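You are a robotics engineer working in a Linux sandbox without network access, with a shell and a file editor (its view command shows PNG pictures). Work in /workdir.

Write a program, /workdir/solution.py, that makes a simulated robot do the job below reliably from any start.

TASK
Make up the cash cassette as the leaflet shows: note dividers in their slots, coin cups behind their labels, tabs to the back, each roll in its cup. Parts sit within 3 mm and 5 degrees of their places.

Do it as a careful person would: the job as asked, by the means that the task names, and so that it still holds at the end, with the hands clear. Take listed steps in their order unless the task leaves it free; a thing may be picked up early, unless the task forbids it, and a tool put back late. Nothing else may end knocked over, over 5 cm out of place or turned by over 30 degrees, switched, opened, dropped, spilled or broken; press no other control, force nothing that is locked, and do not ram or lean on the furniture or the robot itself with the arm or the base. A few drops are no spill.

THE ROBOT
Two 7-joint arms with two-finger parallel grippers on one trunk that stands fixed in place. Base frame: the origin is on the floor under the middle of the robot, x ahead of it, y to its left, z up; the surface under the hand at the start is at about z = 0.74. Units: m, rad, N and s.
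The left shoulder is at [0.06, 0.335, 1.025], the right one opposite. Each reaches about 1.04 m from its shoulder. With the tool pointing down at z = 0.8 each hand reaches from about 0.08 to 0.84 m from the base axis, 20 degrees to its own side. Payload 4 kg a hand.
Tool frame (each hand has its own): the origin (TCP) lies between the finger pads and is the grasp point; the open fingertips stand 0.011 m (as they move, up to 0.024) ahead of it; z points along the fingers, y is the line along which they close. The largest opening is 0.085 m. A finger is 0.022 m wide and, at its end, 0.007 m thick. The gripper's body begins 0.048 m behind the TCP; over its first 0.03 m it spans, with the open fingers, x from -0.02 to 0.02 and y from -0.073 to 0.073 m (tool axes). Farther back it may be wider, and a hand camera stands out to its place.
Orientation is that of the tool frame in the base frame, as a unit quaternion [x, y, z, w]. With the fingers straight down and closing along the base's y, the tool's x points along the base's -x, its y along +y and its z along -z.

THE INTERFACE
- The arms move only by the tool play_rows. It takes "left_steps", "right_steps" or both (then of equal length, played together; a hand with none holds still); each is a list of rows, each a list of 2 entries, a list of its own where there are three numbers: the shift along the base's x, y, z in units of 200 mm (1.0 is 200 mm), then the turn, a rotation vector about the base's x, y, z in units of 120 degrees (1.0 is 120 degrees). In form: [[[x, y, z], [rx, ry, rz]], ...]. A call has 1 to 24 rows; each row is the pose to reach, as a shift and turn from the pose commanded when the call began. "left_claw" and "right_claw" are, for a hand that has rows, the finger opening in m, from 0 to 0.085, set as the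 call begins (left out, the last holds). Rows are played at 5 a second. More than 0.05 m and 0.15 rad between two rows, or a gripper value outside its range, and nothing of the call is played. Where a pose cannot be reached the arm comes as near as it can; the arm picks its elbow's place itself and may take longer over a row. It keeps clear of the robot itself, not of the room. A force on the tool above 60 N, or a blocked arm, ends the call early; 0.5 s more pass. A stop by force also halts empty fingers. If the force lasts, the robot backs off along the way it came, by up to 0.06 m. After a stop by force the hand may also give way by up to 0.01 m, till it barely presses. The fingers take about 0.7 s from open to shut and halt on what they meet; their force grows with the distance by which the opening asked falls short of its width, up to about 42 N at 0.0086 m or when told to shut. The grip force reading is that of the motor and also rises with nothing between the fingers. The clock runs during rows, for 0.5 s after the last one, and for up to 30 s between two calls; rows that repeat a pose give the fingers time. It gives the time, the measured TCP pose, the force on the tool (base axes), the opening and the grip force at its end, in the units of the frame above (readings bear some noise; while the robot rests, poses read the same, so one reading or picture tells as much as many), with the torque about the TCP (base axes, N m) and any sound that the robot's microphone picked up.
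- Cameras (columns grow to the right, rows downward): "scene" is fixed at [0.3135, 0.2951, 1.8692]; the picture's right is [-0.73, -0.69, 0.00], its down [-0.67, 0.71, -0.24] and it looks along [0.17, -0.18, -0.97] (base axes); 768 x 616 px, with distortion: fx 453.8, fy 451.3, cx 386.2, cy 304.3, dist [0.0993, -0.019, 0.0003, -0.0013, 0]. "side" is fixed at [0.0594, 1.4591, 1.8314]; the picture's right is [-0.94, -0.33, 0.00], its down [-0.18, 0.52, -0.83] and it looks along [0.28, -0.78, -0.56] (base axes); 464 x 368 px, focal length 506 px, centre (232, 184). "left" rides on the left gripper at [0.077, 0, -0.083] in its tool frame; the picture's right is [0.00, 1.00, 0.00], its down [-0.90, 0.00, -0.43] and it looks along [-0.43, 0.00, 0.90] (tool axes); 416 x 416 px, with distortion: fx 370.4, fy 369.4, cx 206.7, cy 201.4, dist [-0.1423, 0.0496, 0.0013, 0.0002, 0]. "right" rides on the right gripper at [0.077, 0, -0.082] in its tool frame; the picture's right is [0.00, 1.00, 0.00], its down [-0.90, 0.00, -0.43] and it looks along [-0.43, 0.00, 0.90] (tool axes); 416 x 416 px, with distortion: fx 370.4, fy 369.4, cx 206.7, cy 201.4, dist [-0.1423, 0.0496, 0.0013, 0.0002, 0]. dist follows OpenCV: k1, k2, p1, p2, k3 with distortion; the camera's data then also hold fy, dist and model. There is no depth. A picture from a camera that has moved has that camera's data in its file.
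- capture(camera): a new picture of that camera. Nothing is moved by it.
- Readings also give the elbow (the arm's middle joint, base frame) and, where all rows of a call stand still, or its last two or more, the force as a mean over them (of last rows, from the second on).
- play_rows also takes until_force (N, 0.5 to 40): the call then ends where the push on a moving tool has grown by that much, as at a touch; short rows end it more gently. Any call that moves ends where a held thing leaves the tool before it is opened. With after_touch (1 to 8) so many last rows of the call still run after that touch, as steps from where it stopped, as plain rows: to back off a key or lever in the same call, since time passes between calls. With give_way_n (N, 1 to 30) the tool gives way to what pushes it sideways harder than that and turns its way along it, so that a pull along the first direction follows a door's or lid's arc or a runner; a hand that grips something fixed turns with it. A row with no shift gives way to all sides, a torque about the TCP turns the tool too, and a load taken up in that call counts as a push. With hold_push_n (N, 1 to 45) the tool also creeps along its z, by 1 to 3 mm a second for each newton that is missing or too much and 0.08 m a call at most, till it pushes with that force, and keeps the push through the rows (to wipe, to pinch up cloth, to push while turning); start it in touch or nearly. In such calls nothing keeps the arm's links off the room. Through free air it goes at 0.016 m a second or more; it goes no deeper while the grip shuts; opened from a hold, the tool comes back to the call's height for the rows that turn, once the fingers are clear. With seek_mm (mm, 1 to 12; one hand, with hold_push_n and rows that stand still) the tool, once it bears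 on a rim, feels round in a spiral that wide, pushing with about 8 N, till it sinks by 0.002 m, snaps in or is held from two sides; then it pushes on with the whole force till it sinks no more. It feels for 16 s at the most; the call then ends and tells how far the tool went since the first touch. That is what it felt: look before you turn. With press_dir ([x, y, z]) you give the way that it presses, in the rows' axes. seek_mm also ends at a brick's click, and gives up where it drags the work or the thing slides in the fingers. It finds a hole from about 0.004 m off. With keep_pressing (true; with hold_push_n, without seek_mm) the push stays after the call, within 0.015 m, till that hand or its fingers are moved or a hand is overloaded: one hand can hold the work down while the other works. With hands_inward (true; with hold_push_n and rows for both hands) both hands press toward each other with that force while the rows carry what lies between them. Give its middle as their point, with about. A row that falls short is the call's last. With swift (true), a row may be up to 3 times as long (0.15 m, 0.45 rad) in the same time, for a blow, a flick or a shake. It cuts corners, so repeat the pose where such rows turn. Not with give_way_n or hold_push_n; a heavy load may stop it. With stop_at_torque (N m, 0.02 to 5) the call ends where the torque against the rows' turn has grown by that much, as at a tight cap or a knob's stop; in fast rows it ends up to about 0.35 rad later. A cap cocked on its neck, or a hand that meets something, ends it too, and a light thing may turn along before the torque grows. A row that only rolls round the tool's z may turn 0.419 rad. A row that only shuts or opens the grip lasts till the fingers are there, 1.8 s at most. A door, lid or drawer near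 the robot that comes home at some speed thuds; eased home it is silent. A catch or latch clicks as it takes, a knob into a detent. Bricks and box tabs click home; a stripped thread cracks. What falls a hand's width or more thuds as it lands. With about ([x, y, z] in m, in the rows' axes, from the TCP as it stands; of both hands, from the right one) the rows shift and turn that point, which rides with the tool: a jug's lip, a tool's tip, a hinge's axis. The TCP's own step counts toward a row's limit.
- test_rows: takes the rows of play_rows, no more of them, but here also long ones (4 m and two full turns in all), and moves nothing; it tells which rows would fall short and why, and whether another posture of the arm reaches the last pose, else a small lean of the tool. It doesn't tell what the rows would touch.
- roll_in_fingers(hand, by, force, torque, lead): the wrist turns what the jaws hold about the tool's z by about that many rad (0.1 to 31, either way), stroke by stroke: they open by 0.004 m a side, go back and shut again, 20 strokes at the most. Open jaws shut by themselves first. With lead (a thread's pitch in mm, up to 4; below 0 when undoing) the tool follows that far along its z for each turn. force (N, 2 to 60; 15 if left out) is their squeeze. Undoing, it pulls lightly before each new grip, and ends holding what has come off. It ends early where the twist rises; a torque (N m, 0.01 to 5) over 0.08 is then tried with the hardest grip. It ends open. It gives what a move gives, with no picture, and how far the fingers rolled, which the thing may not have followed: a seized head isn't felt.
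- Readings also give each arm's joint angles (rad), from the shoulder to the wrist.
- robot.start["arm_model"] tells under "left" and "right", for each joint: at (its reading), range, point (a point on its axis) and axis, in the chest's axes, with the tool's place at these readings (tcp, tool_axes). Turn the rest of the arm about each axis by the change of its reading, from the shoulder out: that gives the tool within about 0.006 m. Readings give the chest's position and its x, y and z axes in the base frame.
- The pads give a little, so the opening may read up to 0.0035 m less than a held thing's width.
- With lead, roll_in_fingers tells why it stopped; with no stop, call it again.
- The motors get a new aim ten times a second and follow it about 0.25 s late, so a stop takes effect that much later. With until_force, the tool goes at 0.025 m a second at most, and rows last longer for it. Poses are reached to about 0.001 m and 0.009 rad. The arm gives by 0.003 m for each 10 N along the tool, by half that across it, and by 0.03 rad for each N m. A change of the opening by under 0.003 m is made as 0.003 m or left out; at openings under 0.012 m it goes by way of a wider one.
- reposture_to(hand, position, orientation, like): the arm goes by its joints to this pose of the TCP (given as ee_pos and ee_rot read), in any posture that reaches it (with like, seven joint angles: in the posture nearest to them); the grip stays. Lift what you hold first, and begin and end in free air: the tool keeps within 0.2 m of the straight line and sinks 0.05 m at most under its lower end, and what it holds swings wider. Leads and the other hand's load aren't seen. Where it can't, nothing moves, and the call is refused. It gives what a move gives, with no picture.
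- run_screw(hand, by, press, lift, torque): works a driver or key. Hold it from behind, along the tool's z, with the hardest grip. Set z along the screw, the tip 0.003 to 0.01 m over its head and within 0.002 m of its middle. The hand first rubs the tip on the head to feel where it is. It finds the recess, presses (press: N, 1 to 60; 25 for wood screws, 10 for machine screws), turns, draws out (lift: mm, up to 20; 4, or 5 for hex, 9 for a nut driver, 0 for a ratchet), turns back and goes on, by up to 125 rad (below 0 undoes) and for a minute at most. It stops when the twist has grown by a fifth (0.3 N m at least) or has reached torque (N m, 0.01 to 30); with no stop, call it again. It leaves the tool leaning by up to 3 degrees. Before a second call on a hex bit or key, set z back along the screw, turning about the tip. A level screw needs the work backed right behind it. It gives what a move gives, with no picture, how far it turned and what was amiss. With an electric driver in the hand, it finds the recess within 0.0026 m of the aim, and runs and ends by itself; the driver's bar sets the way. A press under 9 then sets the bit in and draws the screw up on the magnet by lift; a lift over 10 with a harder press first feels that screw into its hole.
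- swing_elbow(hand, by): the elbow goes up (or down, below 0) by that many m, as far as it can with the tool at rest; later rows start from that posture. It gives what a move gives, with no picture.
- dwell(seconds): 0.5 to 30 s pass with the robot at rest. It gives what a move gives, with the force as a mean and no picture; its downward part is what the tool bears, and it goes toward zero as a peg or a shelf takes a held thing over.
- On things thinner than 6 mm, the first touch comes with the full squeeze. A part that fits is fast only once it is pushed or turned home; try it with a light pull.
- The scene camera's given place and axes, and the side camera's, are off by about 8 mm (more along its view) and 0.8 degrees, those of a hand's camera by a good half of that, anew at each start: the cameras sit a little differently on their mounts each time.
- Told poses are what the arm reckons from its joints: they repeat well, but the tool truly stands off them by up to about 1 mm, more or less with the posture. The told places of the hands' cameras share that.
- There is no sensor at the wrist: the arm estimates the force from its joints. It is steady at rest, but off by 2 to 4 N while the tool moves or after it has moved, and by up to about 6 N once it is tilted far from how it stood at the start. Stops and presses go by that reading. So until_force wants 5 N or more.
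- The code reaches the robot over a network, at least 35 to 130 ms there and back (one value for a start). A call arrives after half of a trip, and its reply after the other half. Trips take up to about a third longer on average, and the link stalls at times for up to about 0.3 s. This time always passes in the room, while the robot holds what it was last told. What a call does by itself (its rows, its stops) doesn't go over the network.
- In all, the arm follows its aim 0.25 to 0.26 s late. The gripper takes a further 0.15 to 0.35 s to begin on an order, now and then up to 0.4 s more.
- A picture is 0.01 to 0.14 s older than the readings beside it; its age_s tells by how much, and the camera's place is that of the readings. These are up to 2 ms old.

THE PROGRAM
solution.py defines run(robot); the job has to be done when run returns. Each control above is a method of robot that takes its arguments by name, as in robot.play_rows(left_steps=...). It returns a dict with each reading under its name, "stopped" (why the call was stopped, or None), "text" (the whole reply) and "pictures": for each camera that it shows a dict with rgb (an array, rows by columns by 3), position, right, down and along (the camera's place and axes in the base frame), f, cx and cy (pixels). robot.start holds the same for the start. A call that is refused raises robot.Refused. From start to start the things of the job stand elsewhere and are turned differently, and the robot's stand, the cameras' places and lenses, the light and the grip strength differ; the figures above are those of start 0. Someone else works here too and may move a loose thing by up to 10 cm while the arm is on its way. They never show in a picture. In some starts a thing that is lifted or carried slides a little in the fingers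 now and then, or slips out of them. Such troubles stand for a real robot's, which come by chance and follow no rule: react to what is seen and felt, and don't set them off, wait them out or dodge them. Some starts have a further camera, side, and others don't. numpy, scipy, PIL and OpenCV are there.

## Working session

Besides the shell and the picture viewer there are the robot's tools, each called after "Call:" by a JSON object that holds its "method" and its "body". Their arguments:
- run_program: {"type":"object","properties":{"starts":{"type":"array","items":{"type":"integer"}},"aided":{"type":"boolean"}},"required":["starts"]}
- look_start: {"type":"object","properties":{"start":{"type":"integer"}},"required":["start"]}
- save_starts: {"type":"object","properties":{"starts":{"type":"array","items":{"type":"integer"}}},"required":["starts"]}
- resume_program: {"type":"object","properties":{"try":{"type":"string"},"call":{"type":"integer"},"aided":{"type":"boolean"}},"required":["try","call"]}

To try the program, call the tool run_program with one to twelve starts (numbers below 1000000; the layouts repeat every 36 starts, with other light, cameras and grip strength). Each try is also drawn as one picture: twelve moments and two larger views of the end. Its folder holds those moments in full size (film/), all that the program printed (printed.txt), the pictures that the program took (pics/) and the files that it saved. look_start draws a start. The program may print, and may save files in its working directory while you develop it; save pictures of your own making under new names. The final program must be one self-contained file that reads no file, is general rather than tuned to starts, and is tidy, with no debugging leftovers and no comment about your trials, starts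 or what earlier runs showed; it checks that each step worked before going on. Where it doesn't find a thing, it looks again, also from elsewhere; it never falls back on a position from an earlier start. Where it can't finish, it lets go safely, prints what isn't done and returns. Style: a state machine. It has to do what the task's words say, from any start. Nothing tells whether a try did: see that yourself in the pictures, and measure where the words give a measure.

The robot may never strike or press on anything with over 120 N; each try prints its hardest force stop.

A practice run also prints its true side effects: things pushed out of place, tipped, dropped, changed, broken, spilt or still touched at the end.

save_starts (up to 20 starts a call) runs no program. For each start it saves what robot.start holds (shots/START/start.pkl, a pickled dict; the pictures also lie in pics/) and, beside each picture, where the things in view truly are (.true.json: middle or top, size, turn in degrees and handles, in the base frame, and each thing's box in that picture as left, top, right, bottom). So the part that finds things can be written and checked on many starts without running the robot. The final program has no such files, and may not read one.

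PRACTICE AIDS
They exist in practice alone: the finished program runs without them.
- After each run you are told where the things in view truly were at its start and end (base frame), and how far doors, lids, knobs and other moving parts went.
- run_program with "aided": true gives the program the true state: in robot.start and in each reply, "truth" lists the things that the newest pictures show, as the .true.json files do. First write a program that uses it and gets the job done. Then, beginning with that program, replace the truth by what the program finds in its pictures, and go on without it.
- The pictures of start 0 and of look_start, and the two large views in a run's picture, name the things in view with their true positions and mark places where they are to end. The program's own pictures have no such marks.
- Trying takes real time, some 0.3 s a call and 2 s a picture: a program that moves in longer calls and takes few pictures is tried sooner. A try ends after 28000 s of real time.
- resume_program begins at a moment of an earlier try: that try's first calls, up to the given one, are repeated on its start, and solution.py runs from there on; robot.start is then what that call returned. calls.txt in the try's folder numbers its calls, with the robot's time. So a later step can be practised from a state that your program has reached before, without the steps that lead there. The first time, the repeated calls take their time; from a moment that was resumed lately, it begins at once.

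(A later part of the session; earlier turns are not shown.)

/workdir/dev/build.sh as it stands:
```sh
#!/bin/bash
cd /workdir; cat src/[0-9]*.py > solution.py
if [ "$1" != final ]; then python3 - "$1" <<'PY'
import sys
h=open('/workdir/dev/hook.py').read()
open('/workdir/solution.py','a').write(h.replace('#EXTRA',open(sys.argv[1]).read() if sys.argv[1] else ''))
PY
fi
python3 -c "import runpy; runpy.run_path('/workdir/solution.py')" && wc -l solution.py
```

```bash
cd /workdir && cat src/70_planning.py
```

```text
# ---------------------------------------------------------------- planning

HOVER = 45 * MM                # above a grasp, for the last look
CARRY_HEIGHT = TABLE + 0.068   # of a load's foot: above the tabs and the dividers
CLEAR_HEIGHT = TABLE + 0.10    # of an empty hand's TCP
HEADROOM = 6 * MM              # below a load, in case it slides in the fingers
LANE = 70 * MM                 # this far behind the cassette's middle a hand passes the leaflet
GAP = 0.8 * MM
HAND_GAP = 12 * MM
RELAY_COST = 2.0
MEETING_SPOT = (-0.02, 0.0, 0.13)


@dataclass
class Plan:
    arm: Arm
    grasp: Grasp
    pose: np.ndarray         # of the thing as it lies, the way round in which it is to be taken
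    cost: float
    back: np.ndarray = None  # from the grasp to where the hand hovers before it
    relay: "Plan" = None     # how the other hand takes the thing over

    @property
    def tool(self):
        return self.pose @ self.grasp.pose


def grasping_boxes(grasp):
    return np.vstack([hand_boxes(grasp.opening), finger_boxes(grasp.width)])


def release_height(bulk, boxes, tool, most, sweep=UP * HOVER):
    """How far above that pose the hand has to stay to be clear of everything; endless beyond the most."""
    height = 0.0
    while height <= most:
        room = bulk.room(boxes, raised(tool, height), sweep)
        if room > GAP:
            return height
        height += max(GAP - room, 0.5 * MM)
    return np.inf


def lifting_strain(arm, thing, pose, grasp):
    tool = pose @ grasp.pose
    if tool[2, 2] > -0.4:
        return np.inf
    return max(arm.strain(tool), arm.strain(raised(tool, max(CARRY_HEIGHT - thing.foot(pose), HOVER))))


def leaving_cost(arm, thing, grasp, bulk):
    """What it costs to let go at the seat; the hand may not lean to where the other one watches."""
    tool = thing.seat @ grasp.pose
    if tool[1, 2] * arm.side > 0.45:
        return np.inf
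    return release_height(bulk, grasping_boxes(grasp), tool, thing.drop) / (6 * MM)


def approached(plan, thing, bulk):
    """The plan with its way in, and dearer by how tight that is; endlessly dear where there is none."""
    tool, hand, itself = plan.tool, hand_boxes(plan.grasp.opening), Bulk([(thing.shape.boxes, plan.pose)])
    for back in (unit(UP - tool[:3, 1] * tool[2, 1]) * HOVER, -tool[:3, 2] * HOVER):
        room = bulk.room(grasping_boxes(plan.grasp), tool, back, enough=4 * MM)
        if room > GAP and itself.room(hand, tool, back) > GAP and all(
                body.room(hand, frame(back) @ tool, UP * 0.1) > GAP for body in (bulk, itself)):
            return replace(plan, cost=plan.cost + (4 * MM - room) / (3 * MM), back=back)
    return replace(plan, cost=np.inf)


def takings(arm, thing, pose, grasps):
    """The grasps that the arm can reach, the easiest first."""
    plans = [Plan(arm, grasp, twin, grasp.cost + lifting_strain(arm, thing, twin, grasp) + 3 * abs(tool[2, 1])
                  + sum(2 * abs(tool[:, 1] @ failed[:, 1]) for failed in thing.misgrasps
                        if np.linalg.norm(tool[:, 3] - failed[:, 3]) < 12 * MM))
             for twin in thing.twins(pose) for grasp in grasps for tool in [twin @ grasp.pose]]
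    return sorted((plan for plan in plans if plan.cost < np.inf), key=lambda plan: plan.cost)


def plan_move(arm, thing, pose, grasps, bulk):
    """The easiest grasp by which the arm can take the thing at the pose and leave it in its seat."""
    strains = {grasp: lifting_strain(arm, thing, thing.seat, grasp) for grasp in grasps}
    options = [replace(plan, cost=plan.cost + strains[plan.grasp])
               for plan in takings(arm, thing, pose, [grasp for grasp in strains if strains[grasp] < np.inf])]
    best, least = None, np.inf
    for plan in sorted(options, key=lambda plan: plan.cost):
        if plan.cost >= least:
            break
        plan = approached(plan, thing, bulk)
        if plan.cost < least:
            plan.cost += leaving_cost(arm, thing, plan.grasp, bulk)
        if plan.cost < least:
            best, least = plan, plan.cost
    return best


def meeting(giver, taker, holds, spot, bulk):
    """The least strain with which two hands can hold a thing together near the spot, and its pose then."""
    wrists = [carry(hold, (0, 0, -WRIST_TO_TCP)) for hold in holds]
    left = unit(wrists[0] - wrists[1]) * giver.side
    ahead = unit(np.cross(left, wrists[0] + wrists[1]))
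    square = frame(axes=np.array([ahead, left, np.cross(ahead, left)]))
    options = []
    for lift, *angles in itertools.product((0, 0.04), both_ways(0, 20), both_ways(0, 20), both_ways(0, 20, 40)):
        pose = frame(spot + UP * lift) @ turn(*np.array(angles) * DEG) @ square
        tools = [pose @ holds[0], pose @ holds[1]]
        if all(tool[2, 2] < -0.25 for tool in tools):
            options.append((lift / 0.04 + np.linalg.norm(angles) / 60 + sum(
                max(arm.strain(tool), arm.strain(tool @ shift(z=-2 * HOVER)))
                for arm, tool in zip((giver, taker), tools)), pose))
    return next((option for option in sorted(options, key=lambda option: option[0]) if all(
        bulk.room(hand_boxes(WIDE), option[1] @ hold, enough=0.02) > 0.012 for hold in holds)), (np.inf, None))


def plan_relay(giver, taker, thing, grasps, scene):
    """The easiest way for one hand to pick the thing up, and for the other to take it over and seat it."""
    bulk, itself = scene.bulk(thing), Bulk([(thing.shape.boxes, np.eye(4))])
    firsts = [approached(plan, thing, bulk) for plan in takings(giver, thing, thing.pose, grasps)[:1500]]
    seconds = [(cost + leaving_cost(taker, thing, grasp, bulk), grasp) for grasp in grasps
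               for cost in [grasp.cost + lifting_strain(taker, thing, thing.seat, grasp)] if cost < np.inf
               and itself.room(hand_boxes(grasp.opening), grasp.pose, -grasp.pose[:3, 2] * HOVER) > 2 * MM]
    pairs = [(RELAY_COST + first.cost + cost, first, grasp) for first in firsts if first.cost < np.inf
             for cost, grasp in seconds if cost < np.inf and first.grasp.pose[:3, 2] @ grasp.pose[:3, 2] < 0.45]
    best, least = None, np.inf
    for cost, first, grasp in sorted(pairs, key=lambda pair: pair[0])[:6000]:
        if cost >= least:
            break
        hold = first.grasp.pose @ shift(z=first.grasp.grope)
        room = Bulk([(hand_boxes(first.grasp.opening), hold)]).room(
            hand_boxes(grasp.opening), grasp.pose, -grasp.pose[:3, 2] * HOVER, enough=0.04)
        cost += (0.04 - room) / 0.01
        if room > HAND_GAP and cost < least:
            strain, pose = meeting(giver, taker, (hold, grasp.pose), carry(scene.middle, MEETING_SPOT), bulk)
            if cost + strain < least:
                least = cost + strain
                best = replace(first, cost=least, relay=Plan(taker, grasp, pose, least))
    return best


def plan_recovery(arms, thing, scene):
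    """The easiest way for either hand, or both, to seat a thing however it lies."""
    grasps, bulk = [*thing.grasps(), *thing.rare_grasps()], scene.bulk(thing)
    plans = [plan_move(arm, thing, thing.pose, grasps, bulk) for arm in arms]
    if not any(plan and plan.cost < 2 * RELAY_COST + thing.drop / (6 * MM) for plan in plans):
        plans += [plan_relay(*pair, thing, grasps, scene) for pair in (arms, arms[::-1])]
    return min(filter(None, plans), key=lambda plan: plan.cost + (plan.arm is not arms[0]), default=None)


@dataclass
class Drag:
    """The fingertips move a thing along: they either bear on it, or go down behind it."""
    arm: Arm
    tool: np.ndarray
    stroke: np.ndarray
    grope: float = 0.0  # so much lower they feel for a touch
    bearing: float = 0.0  # so far past that touch they go, to bear on it
    opening: float = 0.0

    def repeats(self, other):
        return apart(self.tool, other.tool)[0] < 6 * MM and unit(self.stroke) @ unit(other.stroke) > 0.9


def shut_hands(arms, thing, spot, step):
    """The ways to hold shut fingertips at the spot, level with the thing's foot."""
    for arm, spin, pitch in itertools.product(arms, range(0, 360, step), both_ways(0, 12, 25, 40)):
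        tool = (shift(*spot[:2], thing.foot(thing.pose)) @ attitude(heading(thing.pose) + spin * DEG, pitch * DEG)
                @ shift(z=-tip_reach(0.0)))
        if arm.strain(tool) < np.inf:
            yield arm, tool, abs(pitch) / 10


def easiest_drag(options):
    options = [(cost + max(drag.arm.strain(frame(move) @ drag.tool) for move in (UP * 0.08, drag.stroke)), drag)
               for cost, drag in options]
    cost, drag = min(options, key=lambda option: option[0], default=(np.inf, None))
    return drag if cost < np.inf else None


def plan_drag(arms, thing, way, bulk, bearing=1.5 * MM):
    """Bear on its crest, and draw it that way."""
    hand, itself, stroke = hand_boxes(0.0), Bulk([(thing.shape.boxes, thing.pose)]), thing.stroke(way)
    options = []
    for arm, tool, cost in shut_hands(arms, thing, thing.crest(), 45):
        tool = raised(tool, release_height(itself, hand, tool, np.inf) - GAP)
        room = min(bulk.room(hand, tool, sweep, enough=4 * MM) for sweep in (UP * 0.1, stroke))
        if room > GAP:
            options.append((cost - room / (3 * MM) - abs(tool[:3, 0] @ unit(stroke)),
                            Drag(arm, tool, stroke, 10 * MM, bearing)))
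    return easiest_drag(options)


def plan_nudge(arms, thing, way, bulk):
    """Push it that way at the middle of its rear side, as low as the fingertips can go."""
    hand, itself, middle = hand_boxes(0.0), Bulk([(thing.shape.boxes, thing.pose)]), thing.middle(thing.pose)
    ahead = max((turn(z=heading(thing.pose) + angle * DEG)[:3, 0] for angle in range(0, 360, 90)), key=way.dot)
    rear = middle + ahead * ((carry(thing.pose, corners(thing.shape.body)) - middle) @ ahead).min()
    stroke, options = way + ahead * 4 * MM, []
    for arm, tool, cost in shut_hands(arms, thing, rear, 90):
        while itself.room(hand, tool, UP * 0.1) < 3 * MM:
            tool = frame(-ahead * MM) @ tool
        lift = release_height(bulk, hand, tool, 0.04, stroke)
        if lift < np.inf:
            tool = raised(tool, lift)
            room = bulk.room(hand, raised(tool, 4 * MM), UP * 0.1, enough=4 * MM)
            if room > GAP and itself.room(hand, frame(ahead * 8 * MM) @ tool) < -0.3 * MM:
                options.append((cost + (lift - room) / (3 * MM) - abs(tool[:3, 1] @ ahead),
                                Drag(arm, tool, stroke, grope=4 * MM)))
    return easiest_drag(options)


def plan_centring(arm, roll, bulk):
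    """The fingers straddle a seated roll from end to end and push it to its cup's middle; a long one is dragged."""
    opening, way = min(roll.shape.length + 8 * MM, WIDE), roll.way_to_middle()
    hand, itself, ahead = hand_boxes(opening), Bulk([(roll.shape.boxes, roll.pose)]), unit(way)
    rim, options = roll.crest() - ahead * roll.shape.length / 2, []
    for spin, tilt, dip, gap in itertools.product(both_ways(90), both_ways(0, 6, 12), (6, 4, 2.5, 1.8), (2.5, 1.3)):
        axes, stroke = attitude(heading(roll.seat) + spin * DEG) @ turn(x=tilt * DEG), way + ahead * (gap - 0.7) * MM
        tool = (frame(rim - (ahead * gap + UP * dip) * MM) @ axes
                @ shift(0, np.sign(axes[:3, 1] @ ahead) * opening / 2, -tip_reach(opening)))
        room = min(bulk.room(hand, tool, sweep, enough=3 * MM) for sweep in (UP * 0.1, stroke))
        if min(room, itself.room(hand, tool, UP * 0.1)) > GAP:
            options.append((abs(tilt) / 10 - dip / 2 - gap - room / MM, Drag(arm, tool, stroke, opening=opening)))
    return easiest_drag(options) or plan_drag([arm], roll, way, bulk, 4 * MM)


def free_ways(thing, pose, lengths, scene):
    """The ways along which it can slide from the pose, the shortest and smoothest first."""
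    bulk, boxes, lifted = scene.bulk(thing), thing.shape.boxes, raised(pose, 2 * MM)
    least, uphill = min(bulk.room(boxes, lifted), 0), thing.crest() - thing.middle(thing.pose)
    options = []
    for length, angle in itertools.product(np.array(lengths) * MM, range(0, 360, 30)):
        way = turn(z=heading(pose) + angle * DEG)[:3, 0] * length
        scrape = 8 * max(least - bulk.room(boxes, lifted, way), 0)
        if scrape < min(length, 0.06) and scene.is_on_table(frame(way) @ pose, 0.03):
            options.append((length + scrape + unit(way) @ uphill / 4 + way[0] / 3, way))
    return [way for _, way in sorted(options, key=lambda option: option[0])]


def plan_freeing(arms, thing, scene):
    """An untried drag toward where the thing is easy to take; failing that, any that shifts it."""
    grasps, bulk = [grasp for grasp in (*thing.grasps(), *thing.rare_grasps()) if grasp.cost < 3], scene.bulk(thing)
    shortfall = min(4 + 7 * len(thing.drags), 18) * MM

    def frees(way):
        moved = frame(way - unit(way) * shortfall) @ thing.pose
        plans = [plan for arm in arms for plan in takings(arm, thing, moved, grasps)]
        return any(approached(plan, thing, bulk).cost < np.inf for plan in plans[::len(plans) // 500 + 1])

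    options = []
    for way in free_ways(thing, thing.pose, shortfall / MM + np.array([6, 14, 26, 42, 66, 95, 130]), scene):
        drags = (planner(arms, thing, way, bulk) for planner in (plan_nudge, plan_drag))
        drag = next((drag for drag in drags if drag and not any(map(drag.repeats, thing.drags))), None)
        if drag and frees(way):
            return drag
        options += [(way, drag)] * bool(drag)
    for way, drag in options:
        onward = free_ways(thing, frame(way * 0.9) @ thing.pose, (70, 130), scene)
        if any(frees(way + leg) for leg in onward if unit(leg)[0] < -0.8):
            return drag
    return min((drag for _, drag in options), default=None,
               key=lambda drag: abs(np.linalg.norm(drag.stroke) - 0.05) + 2 * max(drag.stroke[0], 0))


def at_height(pose, height):
    return raised(pose, height - pose[2, 3])


def at_least(pose, height):
    return at_height(pose, max(pose[2, 3], height))


def round_leaflet(arm, scene, start, end):
    """The corners of a level way that passes in front of the leaflet."""
    lane, leaflet = scene.middle[0, 3] + LANE, Bulk([scene.leaflet])
    if abs(start[1, 3] - end[1, 3]) < 0.12 and all(
            leaflet.room(hand_boxes(WIDE), pose) > 5 * MM for pose in arm.leg(start, end, 0.02)):
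        return []
    return [shift(lane - pose[0, 3]) @ pose for pose in (start, end) if pose[0, 3] > lane + 0.02]


def plan_route(arm, scene, thing, grip, routes):
    """The tool's level way along one of the routes, no higher than it takes to clear what lies between."""
    bulk, start = scene.bulk(thing, leaflet=False), arm.pose
    options = []
    for route in routes:
        stops = [at_height(pose @ grip, start[2, 3]) for pose in route]
        stops = [start, *round_leaflet(arm, scene, start, stops[0]), *stops]
        way = [start] + [pose for a, b in zip(stops, stops[1:]) for pose in arm.leg(a, b, 0.02)]
        lift = 20 * MM
        for pose in way:
            while lift < 0.15 and min(bulk.room(thing.shape.boxes, raised(pose, lift - HEADROOM) @ inverse(grip), UP * HOVER),
                                      bulk.room(hand_boxes(arm.opening), raised(pose, lift), UP * HOVER)) < 6 * MM:
                lift += 2 * MM
        strain = max(arm.strain(raised(pose, lift)) for pose in way)
        options.append((min(strain, 9) + len(way) / 40 - 2 * len(route), [raised(pose, lift) for pose in stops]))
    return min(options, key=lambda option: option[0])[1]


@dataclass
class Shove:
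    """Two spread fingers go down to the rack, then take it along to its end pose."""
    path: list
    opening: float
    end: np.ndarray


def arc(rack, length, angle):
    """The rack's poses along an arc that begins across its slots; its y points away from the robot."""
    return [rack @ turn(z=angle * part / 2) @ shift(y=length * part * np.sinc(angle * part / 2 / np.pi))
            @ turn(z=angle * part / 2) for part in np.linspace(0, 1, 5)]


def plan_shove(arm, bulk, poses, opening, spot, depth, pitches):
    """The way to follow the poses with the fingers' near side, so far from their tips, on that spot of the rack."""
    for pitch in pitches:
        hold = frame(spot) @ attitude(np.pi / 2, pitch * DEG) @ shift(11 * MM, 0, depth - tip_reach(opening))
        path = [pose @ hold for pose in poses]
        if all(arm.strain(raised(tool, lift)) < 1 for tool in path for lift in (0, 0.08)) and all(
                bulk.room(hand_boxes(opening), tool, UP * HOVER) > 1.5 * MM for tool in path):
            return Shove(path, opening, poses[-1])
    return None


def plan_unracking(arm, divider, pose, grasps, bulk):
    """As plan_move, but the fingers may lean the divider toward the robot by the play in its slot."""
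    upright, leaning = (plan_move(arm, divider, pose @ way, grasps, bulk) for way in (np.eye(4), SLOT_PLAY))
    return leaning if not upright or (leaning and leaning.cost < upright.cost - 0.6) else upright


def plan_pull(arm, scene):
    """The least pull by the farthest divider that brings them all well within reach, or else the best there is."""
    others, boxes = scene.bulk(RACK, *scene.racked), loaded_rack(scene.racked.values()).boxes
    behind = max(slot[1, 3] for slot in scene.racked.values()) + 1.5 * MM

    def beyond_reach(rack):
        return sum(not plan_move(arm, divider, rack @ slot @ SLOT_PLAY, divider.grasps(), others)
                   for divider, slot in scene.racked.items())

    options = [(length * MM, angle * DEG) for length in range(8, 121, 4) for angle in range(-60, 61, 4)
               if abs(angle * DEG) * 33 <= length]
    best, least = None, 2 * beyond_reach(scene.rack)
    for length, angle in sorted(options, key=lambda option: np.hypot(option[0] / 0.05, option[1] / 0.4)):
        poses = arc(scene.rack, -length, angle)
        room = min(others.room(boxes, raised(pose, 2.5 * MM)) for pose in poses[1:])
        if room > -3 * MM and least > 0:
            flaws = (room < 2 * MM) / 2 + 2 * beyond_reach(poses[-1])
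            if flaws < least:
                flaws += beyond_reach(arc(scene.rack, 7 * MM - length, angle * 0.85)[-1]) / 2
            spot = (np.clip(-angle / length * 0.0015, -25 * MM, 25 * MM), behind, 53 * MM)
            shove = flaws < least and plan_shove(arm, others, [poses[0] @ shift(y=9 * MM), *poses], WIDE,
                                                 spot, 16 * MM, range(0, 51, 5))
            if shove:
                best, least = shove, flaws
    return best


def rack_astray(scene, rack):
    """How far the rack is from where it was found: 1 is 5 cm or 30 degrees."""
    return np.linalg.norm(np.array(apart(rack, scene.rack_home)) / (0.05, 30 * DEG))


def plan_push(arm, scene):
    """The way back for the empty rack, as far as it is free; the fingertips' corners sit in its nearest slot."""
    way = untwist(inverse(scene.rack) @ scene.rack_home)
    way[5] = wrap(way[5], np.pi)
    shoves = (plan_shove(arm, scene.bulk(RACK), [scene.rack @ twist(way * share * part) for part in (0, 0, 0.5, 1)], 0.07,
                         (0, RACK_SLOTS[0][1, 3], RACK.bounds[1, 2] - 3.5 * MM), 0, (40, 50, 30)) for share in (1, 0.7, 0.4))
    return next(filter(None, shoves), None)
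```

```bash
cd /workdir && cat src/80_job.py
```

```text
# ---------------------------------------------------------------- the state machine

class State(Enum):
    SET_UP = auto()
    CHOOSE = auto()
    FIND = auto()
    HUNT = auto()
    PLAN = auto()
    PULL_RACK = auto()
    DRAG = auto()
    GRASP = auto()
    CARRY = auto()
    HAND_OVER = auto()
    ALIGN = auto()
    LOWER = auto()
    SET_DOWN = auto()
    CHECK = auto()
    SEEK_CASSETTE = auto()
    RETURN_RACK = auto()
    INSPECT = auto()
    FINISH = auto()
    DONE = auto()


MOST_TRIES = 16
SIDESTEPS = np.array([0, 0, 0.7, -0.7, 1.4, -1.4]) * MM  # for each attempt at a seat
CASSETTE_SPOTS = [(0.58, 0.0), (0.5, 0.15), (0.5, -0.15), (0.66, 0.0)]
CALIBRATION_VIEWS = [  # x and y of the spot on the cassette, distance, spin, pitch
    (-0.08, 0.06, 0.28, 70, 0), (-0.08, 0.06, 0.26, 0, 0), (-0.08, 0.06, 0.28, -100, 0),
    (-0.08, -0.06, 0.22, 0, 30), (0.04, 0.06, 0.26, 0, 30)]
SEARCH_SPOTS = {"left": [(0.0, 0.36), (0.12, 0.36), (-0.08, 0.5), (0.1, 0.55), (-0.08, 0.25), (0.0, 0.05)],
                "right": [(-0.04, -0.32), (0.17, -0.31), (-0.06, -0.47), (0.12, -0.48), (0.05, -0.22), (0.0, -0.05)]}


class Job:
    def __init__(self, robot):
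        readings = dict(robot.start)
        self.robot = robot
        self.arms = {name: Arm(robot, name, readings) for name in ("left", "right")}
        self.arm = self.arms["right"]
        self.scene = self.thing = self.plan = self.shove = self.drag = None
        self.views = []               # in which the thing was last found
        self.grip = None              # the tool's pose in the frame of the thing that it holds
        self.blocked = self.inspections = self.pushes = 0

    def run(self):
        state = State.SET_UP
        while state is not State.DONE:
            state = getattr(self, "on_" + state.name.lower())()

    # ------------------------------------------------------------ moving and looking

    def other(self, arm):
        return self.arms["left" if arm.name == "right" else "right"]

    def travel(self, arm, goal, height=CLEAR_HEIGHT, **options):
        """Go up, across and down, round the front of the leaflet."""
        start, end = at_least(arm.pose, height), at_least(goal, height)
        return arm.move(start, *(round_leaflet(arm, self.scene, start, end) if self.scene else []), end, goal, **options)

    def park(self, arm):
        if apart(arm.pose, arm.rest)[0] > 0.02:
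            self.travel(arm, arm.rest)
        if arm.is_twisted():
            arm.straighten(arm.rest)

    def use(self, arm):
        self.park(self.other(arm))
        self.arm = arm

    def look_at(self, arm, target, distance, slant=(0, 5), spin=0):
        """A picture from about that far, the line of sight turned from plumb by so many degrees about x and y."""
        bulk = Bulk([self.scene.leaflet, (hand_boxes(WIDE), self.other(arm).pose)])
        options = [(abs(aside) / 15 + abs(ahead) / 25 + abs(more) / 60 + farther / 0.05,
                    arm.viewpoint(target, distance + farther, turn(*np.add(slant, (aside, -ahead)) * DEG)
                                  @ attitude((spin + more) * DEG, PLUMB)))
                   for aside, ahead, more, farther in itertools.product(
                       (0, 10, -10), range(-20, 41, 10), (0, 30, -30), (0, 0.05, 0.12))]
        poses = [pose for _, pose in sorted(options, key=lambda option: option[0] + arm.strain(option[1]))]
        pose = next((pose for pose in poses if bulk.room(
            hand_boxes(WIDE), raised(pose, -0.03), UP * 0.09, enough=0.02) > 0.015), poses[0])
        if not near(arm.pose, pose, 0.01, 3 * DEG):
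            self.travel(arm, pose, claw=WIDE)
        view = arm.look()
        view.cover(hand_boxes(self.other(arm).opening), self.other(arm).pose)
        return view

    def survey(self, thing, spot, distance=0.27):
        """Look at a spot from three sides, for the thing and whatever else lies there."""
        aside = spot[1] - self.scene.middle[1, 3]
        self.use(self.other(self.arm) if aside * self.arm.side < -0.12 else self.arm)
        self.views = [self.look_at(self.arm, np.r_[spot[:2], TABLE + 0.025], distance, slant)
                      for slant in ((-21, 12), (0, -20), (21, 12))]
        return self.scene.survey(self.views, thing)

    def search(self, arm, things, distance=0.43):
        """Look over the table from one spot after another until none of the things is missing."""
        for x, y in SEARCH_SPOTS[arm.name]:
            if any(thing.missing for thing in things):
                self.use(arm)
                self.scene.update(self.look_at(arm, carry(self.scene.middle, (x, y, 0.02)), distance), things)

    def calibrate_camera(self, arm):
        """Find the cassette, and by views of it how the hand's camera sits; gives its pose and its labels."""
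        for x, y in CASSETTE_SPOTS:
            self.travel(arm, arm.viewpoint(np.array([x, y, TABLE + 0.02]), 0.46, attitude(0, PLUMB)), claw=WIDE)
            views = [arm.look()]
            cassette = find_cassette(views[0])
            if cassette is None:
                continue
            cassette = on_table(cassette)
            for x, y, distance, spin, pitch in CALIBRATION_VIEWS:
                spot = carry(cassette, (x, y * arm.side, 0.02))
                self.travel(arm, arm.viewpoint(spot, distance, attitude(spin * DEG * arm.side, pitch * DEG)))
                views.append(arm.look())
            span = np.array([20 * MM, 20 * MM, 10 * MM, 0, 0, 1.5 * DEG])
            fits = [locate([view], CASSETTE, cassette, span, slack=FREE) for view in views]
            for _ in range(2):
                cassette = calibrate(views, [fit.pose for fit in fits])
                fits = [refine([view], CASSETTE, cassette, FREE) for view in views]
            qualities = [refine(views, CASSETTE, cassette @ slip, SNUG / 10).quality for slip in [np.eye(4), *WHOLE_BAYS]]
            if qualities[0] > max(0.55, *qualities[1:]):
                arm.mount.white = white_of(views[0], cassette)
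                return cassette, read_labels(views, cassette)
            arm.mount = Mount()
        return None, None

    def look_for_leaflet(self, arm):
        for sides, slant in (((0.1, -0.02), 45), ((0.2, 0.1), 35), ((-0.02, -0.14), 35)):
            if self.scene.find_leaflet([self.look_at(arm, carry(self.scene.middle, (0.34, y, 0.17)), 0.52, (0, -slant))
                                        for y in sides]):
                return

    def look_at_seat(self, aside=0):
        """A picture from the working hand, and one from the side; none where the cassette isn't in its place."""
        helper = self.other(self.arm)
        side = self.look_at(helper, np.r_[self.thing.seat[:2, 3], TABLE + 0.065], 0.31 + 0.07 * aside,
                            (-47 * helper.side, -15 * aside), 90 * helper.side)
        views = [self.arm.look(), side]
        return views if self.scene.follow_cassette(*views) else []

    # ------------------------------------------------------------ holding

    def holds(self, plan=None):
        plan = plan or self.plan
        return max(plan.grasp.width - 5 * MM, 0.8 * MM) < plan.arm.opening < plan.grasp.width + 3 * MM

    def measure_grip(self, views, looseness=1):
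        """See where the thing sits in the fingers; it slides mostly in the plane of the pads."""
        thing, across = self.thing, np.abs(self.grip[:3, 1]) > 0.7
        span = np.r_[10 * MM * ~across, 10 * DEG * across]
        play = np.r_[1.5 * MM * across, 0.8 * DEG * ~across] * looseness
        thing.pose = self.arm.pose @ inverse(self.grip)
        poses = [thing.pose @ turn(x=skew * DEG) for skew in (both_ways(0, 8, 16, 24) if self.plan.grasp.grope else [0])]
        others = self.scene.parts(thing)
        fit = thing.proven(views, thing.fit(views, poses, span, others, 3, play), others)
        if fit.quality < 0.7:
            far = thing.proven(views, thing.fit(views, poses, span * 2.5, others, 5, play), others)
            fit = far if far.quality > max(fit.quality + 0.05, 0.65) else fit
        if fit.quality > 0.5:
            thing.pose, self.grip = fit.pose, inverse(fit.pose) @ self.arm.pose
        return fit.quality > 0.5

    def let_go(self, back=UP * 0.02):
        self.arm.set_fingers(self.plan.grasp.opening)
        clear = frame(back) @ self.arm.pose
        self.arm.move(clear, at_least(clear, CLEAR_HEIGHT + 0.02), pace=STEADY)

    # ------------------------------------------------------------ the states

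    def on_set_up(self):
        for arm in self.arms.values():
            arm.straighten(arm.rest)
        for arm in self.arms.values():
            self.use(arm)
            cassette, bays = self.calibrate_camera(arm)
            if cassette is None:
                return State.FINISH
            if not self.scene:
                self.scene = Scene(cassette, bays)
                self.look_for_leaflet(arm)
            arm.offset = (self.scene.middle - cassette)[:3, 3]
            self.search(arm, [thing for thing in self.scene.things if thing.hand == arm.name])
        return State.CHOOSE

    def on_choose(self):
        """Take the things in the leaflet's order; one that can't be got at waits for the others of its kind."""
        last = self.thing
        if isinstance(last, Roll) and last.seated and last.centrings < 3 and np.linalg.norm(last.way_to_middle()) > 2.3 * MM:
            last.centrings += 1
            self.drag = plan_centring(self.arms[last.hand], last, self.scene.bulk(last))
            return State.DRAG if self.drag else State.CHOOSE
        undone = [thing for thing in self.scene.things if not thing.seated]
        if not undone or any(thing.tries >= MOST_TRIES for thing in undone):
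            return State.RETURN_RACK
        self.thing = min((thing for thing in undone if type(thing) is type(undone[0])), key=lambda thing: thing.postponed)
        self.thing.tries += 1
        return State.HUNT if self.thing.stray else State.FIND

    def on_find(self):
        """Look for a thing that is expected to rest as it was laid out."""
        scene, thing, arm = self.scene, self.thing, self.arms[self.thing.hand]
        for distance in (0.43, 0.43, 0.33):
            self.search(arm, [thing], distance)
            if not thing.missing:
                self.use(arm)
                self.views = [self.look_at(arm, thing.middle(thing.pose), 0.24)]
                scene.update(self.views[0], [other for other in scene.things if not other.seated
                                             and (other.pose is None or apart(other.pose, thing.pose)[0] < 0.2)])
            if not thing.missing:
                return State.PLAN
        return State.HUNT

    def on_hunt(self):
        """Look for a thing that may lie anyhow: where it was last seen, round there, then everywhere."""
        scene, thing = self.scene, self.thing
        scene.racked.pop(thing, None)
        thing.stray = True
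        spots = [carry(scene.middle, (x, y, 0)) for x, y in itertools.product((-0.07, 0.07, 0.2), np.arange(-4, 5) * 0.15)]
        looks = [(spot, 0.3) for spot in spots]
        if thing.pose is not None:
            last = thing.middle(thing.pose)
            looks = [(last, 0.27), (last, 0.36)] + sorted(looks, key=lambda look: np.linalg.norm(look[0] - last))
        for spot, distance in looks:
            self.survey(thing, spot, distance)
            if not thing.missing and (distance > 0.27 or np.linalg.norm((thing.middle(thing.pose) - spot)[:2]) > 0.06):
                thing.missing = thing.tries < MOST_TRIES // 2  # at first, a sighting from afar earns no trust
                self.survey(thing, thing.middle(thing.pose))
            if not thing.missing:
                return State.CHOOSE if thing.seated else State.PLAN
        thing.tries += MOST_TRIES // 2
        thing.postponed += 1
        return State.CHOOSE

    def on_plan(self):
        scene, thing, arms = self.scene, self.thing, [self.arm, self.other(self.arm)]
        if not scene.is_covered(thing, thing.seat):
            planner = plan_unracking if thing in scene.racked else plan_move
            self.plan = None if thing.stray else planner(self.arm, thing, thing.pose, [*thing.grasps()], scene.bulk(thing))
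            if not self.plan and thing in scene.racked:
                self.shove = plan_pull(self.arm, scene)
                if self.shove:
                    return State.PULL_RACK
            self.plan = self.plan or plan_recovery(arms, thing, scene)
            if self.plan:
                thing.pose = self.plan.pose
                return State.GRASP
            self.drag = None if thing in scene.racked else plan_freeing(arms, thing, scene)
            if self.drag:
                return State.DRAG
        thing.postponed += 1
        return State.CHOOSE

    def drive_rack(self, shove):
        start = shove.path[0]
        self.travel(self.arm, raised(start, HOVER), claw=shove.opening)
        if self.arm.feel(raised(start, 8 * MM)):
            self.arm.feel(start, pace=CREEP)
        short = self.arm.pose[2, 3] - start[2, 3]
        if short < 4 * MM:
            self.arm.feel(*(raised(tool, short) for tool in shove.path[1:]), force=15.0)
        self.scene.move_rack(on_table(self.arm.pose @ inverse(shove.path[-1]) @ shove.end))
        back = self.arm.pose @ inverse(shove.path[1]) @ start
        self.arm.move(back, at_least(back, CLEAR_HEIGHT), pace=STEADY)
        self.scene.follow_rack(self.look_at(self.arm, self.scene.rack[:3, 3], 0.27))

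    def on_pull_rack(self):
        self.drive_rack(self.shove)
        return State.CHOOSE

    def on_drag(self):
        thing, drag = self.thing, self.drag
        arm, tool = drag.arm, drag.tool
        self.use(arm)
        thing.drags.append(drag)
        if self.travel(arm, raised(tool, HOVER), CLEAR_HEIGHT + 0.06, claw=drag.opening) and arm.feel(raised(tool, 5 * MM)):
            free = arm.feel(raised(tool, -drag.grope), pace=CREEP)
            start = raised(arm.pose, -drag.bearing) if drag.bearing else tool if free else raised(arm.pose, 0.5 * MM)
            arm.move(start, pace=CREEP)
            arm.feel(frame(drag.stroke + unit(drag.stroke) * MM) @ start, pace=CREEP, force=15.0 if drag.bearing else TOUCH)
            if not drag.bearing:
                arm.move(frame(-unit(drag.stroke) * 4 * MM) @ arm.pose, pace=CREEP)
        arm.move(raised(arm.pose, 5 * MM), at_least(arm.pose, CLEAR_HEIGHT + 0.02), pace=STEADY)
        if thing.seated:
            arm.set_fingers(WIDE)
            return State.CHECK
        thing.stray = True
        return State.CHOOSE

    def look_again(self):
        """From just above the thing, correct its pose; False where it doesn't lie as it was thought to."""
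        scene, thing, last = self.scene, self.thing, self.arm.look()
        shape, poses, others, span = thing.shape, thing.rivals(thing.pose), scene.parts(thing), FLAT * 0.3
        if thing.stray:
            poses, span = [thing.pose], FREE * thing.freedom * 0.15
        if thing in scene.racked:
            shape, poses, others = RACK, [scene.rack], scene.parts(RACK)
        fits = [locate([*self.views, last], shape, pose, span, others) for pose in poses]
        fit = max(fits, key=lambda fit: fit.quality)
        if refine([last], shape, fit.pose, SNUG / 2, others).quality < 0.45 - 0.04 * (thing.tries - 1):
            return False
        thing.pose = fit.pose @ inverse(poses[0]) @ thing.pose
        if thing.stray:
            scene.settle(thing)
        return fit is fits[0]

    def on_grasp(self):
        thing, plan = self.thing, self.plan
        arm, grasp = plan.arm, plan.grasp
        self.use(arm)
        if not self.travel(arm, frame(plan.back) @ plan.tool, CLEAR_HEIGHT + 0.06 * thing.stray, claw=grasp.opening):
            thing.misgrasps.append(plan.tool)
            return State.CHOOSE
        if not self.look_again():
            return State.CHOOSE
        tool = thing.pose @ grasp.pose
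        if arm.feel(frame(plan.back * 0.8) @ tool, tool) or apart(arm.pose, tool)[0] < grasp.spare:
            if grasp.grope:
                arm.feel(tool @ shift(z=grasp.grope), pace=CREEP)
            arm.set_fingers(0.0)
            if self.holds():
                self.grip, self.blocked = inverse(thing.pose) @ arm.pose, 0
                return State.CARRY
            if arm.opening < MM:
                thing.blanks.append(thing.middle(thing.pose))
        self.let_go(plan.back)
        thing.misgrasps.append(tool)
        thing.stray = thing.stray or len(thing.misgrasps) > 1 + (thing in self.scene.racked)
        return State.CHOOSE

    def on_carry(self):
        arm, thing, relay = self.arm, self.thing, self.plan.relay
        route = plan_route(arm, self.scene, thing, self.grip, [[relay.pose]] if relay else thing.routes(thing.seat))
        if relay:
            route.append(relay.pose @ self.grip)
        self.scene.racked.pop(thing, None)
        if arm.feel(raised(arm.pose, 0.02), force=20.0) and arm.move(*route, pace=STEADY, swift=True) and self.holds():
            return State.HAND_OVER if relay else State.ALIGN
        if self.holds():
            thing.misgrasps.append(self.plan.tool)
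        return State.SET_DOWN

    def on_hand_over(self):
        giver, thing, relay = self.arm, self.thing, self.plan.relay
        taker, hover = relay.arm, shift(z=-HOVER)
        self.travel(taker, relay.tool @ hover @ hover, claw=relay.grasp.opening)
        for _ in range(5):
            views = [giver.look(), taker.look()]
            for view, arm in zip(views, (taker, giver)):
                view.cover(hand_boxes(arm.opening), arm.pose)
            if not (self.holds() and self.measure_grip(views, 3)):
                break
            tool = thing.pose @ relay.grasp.pose
            if near(taker.pose, tool @ hover, 6 * MM, 5 * DEG) and taker.feel(tool @ hover, tool):
                taker.set_fingers(0.0)
                if self.holds(relay):
                    self.let_go((thing.pose @ inverse(self.plan.pose))[:3, :3] @ self.plan.back * 1.5)
                    self.use(taker)
                    self.plan, self.grip = relay, relay.grasp.pose
                    return State.CARRY
                taker.set_fingers(relay.grasp.opening)
            taker.move(tool @ hover, pace=STEADY)
        taker.move(taker.pose @ hover, pace=STEADY)
        self.use(giver)
        return State.SET_DOWN

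    def way_in(self):
        """The tool's poses from above the seat down to where the thing is let go."""
        thing = self.thing
        height = release_height(self.scene.bulk(thing), grasping_boxes(self.plan.grasp), thing.seat @ self.grip, 0.1)
        height = np.clip(height, 0.5 * MM, thing.drop + 6 * MM)
        steps = thing.entry(self.blocked)
        return [thing.seat @ shift(y=SIDESTEPS[self.blocked]) @ step @ self.grip
                for step in (at_least(steps[0], height + 3 * MM), *steps[1:], shift(*steps[-1][:2, 3], height))]

    def on_align(self):
        arm = self.arm
        for look in range(4):
            views = self.look_at_seat(look // 2)
            if not self.holds():
                return State.SET_DOWN
            if not views:
                continue
            seen = self.measure_grip(views)
            mouth = self.way_in()[0]
            if np.linalg.norm((mouth - arm.pose)[:2, 3]) > 0.05:
                return State.CARRY
            there = near(arm.pose, mouth, 2 * MM, 2 * DEG)
            arm.feel(at_least(arm.pose, mouth[2, 3]), at_least(mouth, arm.pose[2, 3]), mouth)
            if there and seen:
                break
        return State.LOWER if views else State.SEEK_CASSETTE

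    def on_lower(self):
        arm, (mouth, *steps, last) = self.arm, self.way_in()
        if self.holds() and (not steps or (arm.feel(steps[0], pace=CREEP) and arm.move(*steps[1:], pace=CREEP))):
            arm.feel(last, pace=CREEP * 1.5)
        if not self.holds():
            return State.SET_DOWN
        if arm.pose[2, 3] < max(last[2, 3] + 3 * MM, (self.thing.seat @ self.grip)[2, 3] + 11 * MM):
            self.let_go()
            return State.CHECK
        self.blocked += 1
        if self.blocked == len(SIDESTEPS):
            return State.SET_DOWN
        arm.move(at_least(arm.pose, mouth[2, 3] + 8 * MM), pace=SLOW)
        return State.ALIGN

    def on_set_down(self):
        """The thing has slipped out, or can't be brought farther: then it is lowered till it rests."""
        arm, thing = self.arm, self.thing
        if self.holds():
            arm.feel(raised(arm.pose, TABLE - thing.foot(arm.pose @ inverse(self.grip))))
        thing.pose, thing.missing, thing.stray = arm.pose @ inverse(self.grip), True, True
        self.let_go()
        return State.CHOOSE

    def on_check(self):
        thing = self.thing
        thing.pose, thing.stray, thing.seated = thing.seat, False, False
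        views = self.look_at_seat() or self.look_at_seat(1)
        if not views:
            return State.SEEK_CASSETTE
        fit = thing.fit(views, thing.rivals(thing.seat), thing.play, self.scene.parts(thing), 1, SNUG / 2)
        fit = thing.proven(views, fit, self.scene.parts(thing))
        if fit.quality > 0.75 and thing.tint(views, fit.pose) > thing.coloured / 2:
            thing.pose = fit.pose
            thing.seated = thing.is_home()
        return State.CHOOSE if thing.seated else State.HUNT

    def on_seek_cassette(self):
        """With the working hand aside, look at the whole cassette; if it hasn't moved, it only showed badly."""
        scene, arm = self.scene, self.arm
        aside = shift(y=scene.cassette[1, 3] + 0.33 * arm.side - arm.pose[1, 3])
        self.travel(arm, aside @ at_least(arm.pose, CLEAR_HEIGHT + 0.05), CLEAR_HEIGHT + 0.05, pace=STEADY)
        if not scene.seek_cassette([self.look_at(self.other(arm), carry(scene.cassette, (0, y, 0.02)), 0.46)
                                    for y in both_ways(0.06)]):
            scene.plain -= 0.1
        self.use(arm)
        self.thing.pose = arm.pose @ inverse(self.grip) if self.holds() else self.thing.seat
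        return State.CARRY if self.holds() else State.HUNT

    def on_return_rack(self):
        scene = self.scene
        if scene.rack is None or self.pushes == 3 or rack_astray(scene, scene.rack) < 0.5:
            return State.INSPECT
        self.pushes += 1
        self.use(self.arms["right"])
        scene.follow_rack(self.look_at(self.arm, scene.rack[:3, 3], 0.27))
        shove = plan_push(self.arm, scene)
        if shove:
            self.drive_rack(shove)
        return State.RETURN_RACK

    def on_inspect(self):
        """Look once more at all that has been seated."""
        self.inspections += 1
        seated = unseen = [thing for thing in self.scene.things if thing.seated]
        while unseen:
            group = [thing.seat[:3, 3] for thing in unseen if apart(thing.seat, unseen[0].seat)[0] < 0.135]
            seen = self.survey(unseen[0], np.mean(group, 0), 0.29)
            unseen = [thing for thing in unseen if thing not in seen]
        return State.FINISH if self.inspections == 3 or all(thing.seated for thing in seated) else State.CHOOSE

    def on_finish(self):
        for arm in (self.arm, self.other(self.arm)):
            self.park(arm)
        undone = [thing.name for thing in self.scene.things if not thing.seated] if self.scene else ["everything"]
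        print("Not done: " + ", ".join(undone) if undone else "The cassette is made up.")
        return State.DONE


def run(robot):
    Job(robot).run()
```

```bash
cd /workdir/dev && ./build.sh final && X='anchor|fit v|fingers' W=135 ./lg 027_start318 '^10 CT CUP' '^50 CT CUP' | head -90
```

```text
2291 solution.py
10 CT CUP try 1 #280 t726
 plan>GRASP #283 l w2 tip[0 -19 13] z[0. 0. -1.] cost0.5
 DROP
 carry>SET_DOWN #292 F[1.2 0.2 0.1] w0.0
 set_down>CHOOSE #294 
10 CT CUP try 2 #294 t754
 survey v96 10 ct cup stray [-71. 13. 35.] up[-0. 0.9 0.3] q0.85 err[-1.4 -0.2 0.2]
 hunt>PLAN #300 cpu45.3 
 plan>CHOOSE #300 cpu1.5 
20 CT CUP try 1 #300 t760
 plan>CHOOSE #302 
```

```bash
cd /workdir/dev && X='anchor|fingers' W=135 ./lg 027_start322 '^LEFT NOTE' '^1 CT CUP' | head -90
```

```text
LEFT NOTE DIVIDER try 1 #83 t202
 rack v35 [False] [789.2 -294.1 -107.6] ['err[0.8 0.2 -0.] yaw0 tilt0']
 plan>GRASP #86 r w3 tip[0 0 2] z[0.5 0. -0.8] cost1.9
 DROP
 carry>SET_DOWN #94 F[0.1 -0.5 0.4] w0.0 TWISTED [-0.4 1.3 -1.3 0.5 0.7 1.4 1.2]
 set_down>CHOOSE #96 
LEFT NOTE DIVIDER try 2 #96 t230
 survey v37 left note divider stray [191. -354. 30.] up[-0. -0. 1.] q0.95 err[0.1 -0.2 0.4]
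 hunt>PLAN #102 cpu24.6 
 plan>GRASP #102 r w3 tip[0 0 3] z[0.6 0. -0.8] cost2.9
 carry>ALIGN #109 F[0.5 -1.2 0.2] w3.2
 fit v42 q0.54 s0.66 tint0.69 d [-0.6 -0.7 -10.1 -0.8 -0.5 0.8] err[-0.1 -1. 13.5] yaw-0 tilt1
 fit v42 q0.69 s0.47 tint0.67 d [-21. 0.7 25.3 0.4 0.1 -0.6] err[-20.5 0.5 48.9] yaw-2 tilt1
 #113 STOP  16 (right hand): force
 feel stop: off [0.4 1.4 27.2] F [1.2 -1.2 -0.2] w 2.8
 fit v44 q0.53 s0.45 tint0.67 d [-6.9 1.1 -2. 0.9 -4.9 -1.2] err[-29.9 2.1 46.3] yaw-1 tilt12
 fit v44 q0.63 s0.42 tint0.50 d [-20.6 0.6 -3.8 0.1 -5.8 -0.5] err[-43.7 1.7 45.4] yaw-1 tilt12
 #116 STOP  7 (right hand): force
 feel stop: off [0.3 -0.5 27.6] F [-2.3 -1.5 -0.3] w 3.2
 fit v46 q0.46 s0.53 tint0.69 d [-2.2 -1.1 0.2 -0.8 0.7 1.] err[-30.4 0.5 48.4] yaw-1 tilt13
 fit v46 q0.50 s0.58 tint0.74 d [0.9 -1.1 -1.6 -0.9 -13.1 0.5] err[-27.3 0.5 46.5] yaw-1 tilt13
 #120 STOP  7 (right hand): force
 feel stop: off [0.6 0.3 27.7] F [-0.4 -0.9 1.2] w 2.8
 fit v48 q0.54 s0.59 tint0.72 d [-4.2 -0.5 -2.2 -0.8 -5. -0.1] err[-32.1 1.8 46.2] yaw-2 tilt13
 fit v48 q0.48 s0.61 tint0.56 d [0.4 -1.9 -21.1 -0.6 12.1 0.9] err[-28.8 0.3 26.9] yaw-1 tilt13
 #123 STOP  8 (right hand): force
 feel stop: off [-1.3 -0.2 27.2] F [1.2 -2.4 0.1] w 2.8
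 #124 STOP  6 (right hand): force
 feel stop: off [-1.3 -0. 37.1] F [-1.1 -1.3 0.7] w 3.2
 lower>ALIGN #125 F[-1.1 -1.2 0.] w2.8
 fit v50 q0.51 s0.58 tint0.55 d [-0.9 -0.2 -4.4 -0. -6.6 0.2] err[-31.1 0.4 42.2] yaw-1 tilt13
 fit v50 q0.54 s0.59 tint0.53 d [-18.4 0.1 -5.9 0.1 -6. -0.2] err[-48.7 0.6 41.9] yaw-2 tilt13
 #129 STOP  8 (right hand): force
 feel stop: off [-0.3 0.8 25.2] F [-1.8 -1.2 0.1] w 2.8
 fit v52 q0.45 s0.66 tint0.39 d [-3.5 -0.8 -1.4 0.8 -6.2 1.2] err[-32.2 0.6 44.6] yaw-1 tilt13
 fit v52 q0.47 s0.67 tint0.16 d [-19.1 -0.2 -2.8 0.9 -6. 0.3] err[-47.9 1.3 44.3] yaw-2 tilt13
 #132 STOP  7 (right hand): force
 feel stop: off [-0.2 -0.1 25.] F [-0.7 -2.2 1.2] w 2.8
 fit v54 q0.59 s0.72 tint0.48 d [-4.7 0.7 1. 0.6 -3.9 -0.2] err[-33.1 1.7 46.] yaw-2 tilt13
 fit v54 q0.55 s0.71 tint0.48 d [-4.6 1. 1.1 0.7 -3.5 -0.5] err[-33. 2. 46.1] yaw-2 tilt13
 #136 STOP None | right hand out of reach, approached as far as the arm can: row 3 (row 3: joint 4 at its end (1 is at the shoulder); s
 feel stop: off [-2.5 -1.4 28.9] F [-1.2 -2.5 1.4] w 2.8
 fit v56 q0.65 s0.74 tint0.61 d [-1.2 0.7 -2.4 0. -3.2 -0.1] err[-33. 1. 45.8] yaw-2 tilt12
 fit v56 q0.64 s0.74 tint0.61 d [-1.2 0.4 -2.6 -0.1 -3.2 0.1] err[-33. 0.8 45.5] yaw-2 tilt12
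 #139 STOP None | right hand out of reach, approached as far as the arm can: row 2 (row 2: joint 4 at its end (1 is at the shoulder); s
 feel stop: off [-4.8 -1.6 27.] F [-0.9 -2. 2.] w 2.8
 #140 STOP  6 (right hand): force
 feel stop: off [-6.5 -1.3 37.4] F [-1.2 -0.3 1.8] w 2.8
 lower>ALIGN #141 F[-1.3 -0.1 0.7] w2.8 TWISTED [0.7 1.4 -0.5 0.1 0.7 1.4 -0.7]
 fit v58 q0.46 s0.70 tint0.42 d [0.4 -1. -2.4 -0. -0.3 0.1] err[-32.5 0.6 44.2] yaw-2 tilt13
 fit v58 q0.48 s0.70 tint0.22 d [-14.5 -0. 0.5 0.7 -5.4 -1.] err[-47.4 1.5 47.2] yaw-3 tilt13
 #145 STOP None | right hand out of reach, approached as far as the arm can: row 2 (row 2: joint 4 at its end (1 is at the shoulder); s
 feel stop: off [-6.3 -3.2 27.5] F [-2.1 0.3 3.] w 2.8
 fit v60 q0.40 s0.70 tint0.39 d [0.2 -0.4 -2.7 -0. -0.6 -0.5] err[-33.2 1.1 43.8] yaw-2 tilt13
 fit v60 q0.46 s0.70 tint0.16 d [-14.1 -0. 0.4 0.7 -5.7 -0.9] err[-47.4 1.3 46.9] yaw-3 tilt13
 #148 STOP None | right hand out of reach, approached as far as the arm can: row 2 (row 2: joint 4 at its end (1 is at the shoulder); s
 feel stop: off [-6.9 -3.8 27.6] F [-0.3 -1.7 0.6] w 2.8
 fit v62 q0.68 s0.73 tint0.54 d [2.9 -1.6 -2.8 0.1 -1.9 1.4] err[-30.4 -1.4 43.8] yaw-1 tilt13
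 fit v62 q0.64 s0.75 tint0.55 d [2.9 -1.1 -2.3 -0.2 -1.4 0.4] err[-30.4 -1. 44.3] yaw-1 tilt13
 #152 STOP None | right hand out of reach, approached as far as the arm can: row 2 (row 2: joint 4 at its end (1 is at the shoulder); s
 feel stop: off [-5.2 -5.5 25.2] F [1.2 -1.4 0.8] w 2.8
 fit v64 q0.68 s0.73 tint0.54 d [1.5 -0.4 -0.8 0. -1.4 0.4] err[-28.9 -1.7 43.2] yaw-0 tilt13
 fit v64 q0.67 s0.73 tint0.54 d [1.4 -0.2 -0.6 0. -1.3 0.2] err[-29. -1.5 43.4] yaw-0 tilt13
 #155 STOP None | right hand out of reach, approached as far as the arm can: row 2 (row 2: joint 4 at its end (1 is at the shoulder); s
 feel stop: off [-5.5 -6.2 24.5] F [-0.5 -1.2 1.7] w 2.8
 #156 STOP None | right hand out of reach, approached as far as the arm can: row 5 (row 5: joint 4 at its end (1 is at the shoulder); s
 feel stop: off [-5.2 -7.4 34.5] F [0.3 -1. 7.3] w 2.8
 lower>ALIGN #157 F[0.4 -1.1 7.1] w2.8 TWISTED [0.7 1.4 -0.5 0. 0.6 1.5 -0.7]
 fit v66 q0.46 s0.71 tint0.47 d [0.7 0.6 -1.8 -0.1 1.3 -1.1] err[-27.3 -2.5 41.2] yaw-1 tilt13
 fit v66 q0.62 s0.71 tint0.45 d [3.3 -0.7 2.8 0. -8.6 1.] err[-24.8 -3.9 45.9] yaw1 tilt13
 #161 STOP None | right hand out of reach, approached as far as the arm can: row 2 (row 2: joint 4 at its end (1 is at the shoulder); s
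 feel stop: off [-5.6 -7.4 24.] F [0.5 -0.3 5.6] w 2.8
 fit v68 q0.48 s0.71 tint0.38 d [-2. 0.4 -2.7 -0. 0.6 -0.2] err[-30.4 -3.2 40.1] yaw-0 tilt14
 fit v68 q0.56 s0.71 tint0.21 d [-15.7 -1. -0.5 -0.3 -8. 0.1] err[-44.1 -5. 41.9] yaw0 tilt14
 #164 STOP None | right hand out of reach, approached as far as the arm can: row 2 (row 2: joint 4 at its end (1 is at the shoulder); s
 feel stop: off [-6.5 -8. 23.7] F [0.2 -0.7 6.] w 2.8
 fit v70 q0.64 s0.73 tint0.36 d [2.7 1.6 -0.9 0.8 0.2 0.4] err[-25.1 -1.8 42.9] yaw0 tilt14
 fit v70 q0.60 s0.72 tint0.68 d [2.6 -1.8 -2.4 -0.8 -0.1 0.2] err[-25. -5.1 41.4] yaw0 tilt14
 #168 STOP None | right hand out of reach, approached as far as the arm can: row 2 (row 2: joint 4 at its end (1 is at the shoulder); s
 feel stop: off [-4.1 -6.7 22.5] F [1.2 -1.5 7.8] w 2.8
 fit v72 q0.60 s0.72 tint0.71 d [0.2 -1.7 -2.1 -0.8 0. -0.5] err[-24.9 -3.7 40.6] yaw-0 tilt15
 fit v72 q0.55 s0.73 tint0.51 d [-1.6 -2.7 3.9 -0.8 -10.9 -0.2] err[-26.8 -5.1 46.6] yaw-0 tilt15
 #171 STOP None | right hand out of reach, approached as far as the arm can: row 2 (row 2: joint 4 at its end (1 is at the shoulder); s
 feel stop: off [-5.2 -9.1 20.3] F [0.5 -0.4 8.4] w 2.8
 #172 STOP None | right hand out of reach, approached as far as the arm can: row 5 (row 5: joint 4 at its end (1 is at the shoulder); s
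 feel stop: off [-5.3 -9.4 30.3] F [-0.6 -1.4 14.3] w 2.8
 lower>ALIGN #173 F[-0.5 -1.3 14.2] w2.8 TWISTED [0.7 1.4 -0.4 0. 0.6 1.5 -0.6]
 fit v74 q0.47 s0.71 tint0.55 d [0.5 -0.4 -0.8 -0.9 -0.8 -0.] err[-23.5 -5.5 39.7] yaw-0 tilt16
 fit v74 q0.53 s0.71 tint0.53 d [2.7 -0.8 5.5 -0.9 -10.1 0.7] err[-21.4 -6.2 46.] yaw0 tilt16
 #177 STOP None | right hand out of reach, approached as far as the arm can: row 2 (row 2: joint 4 at its end (1 is at the shoulder); s
```

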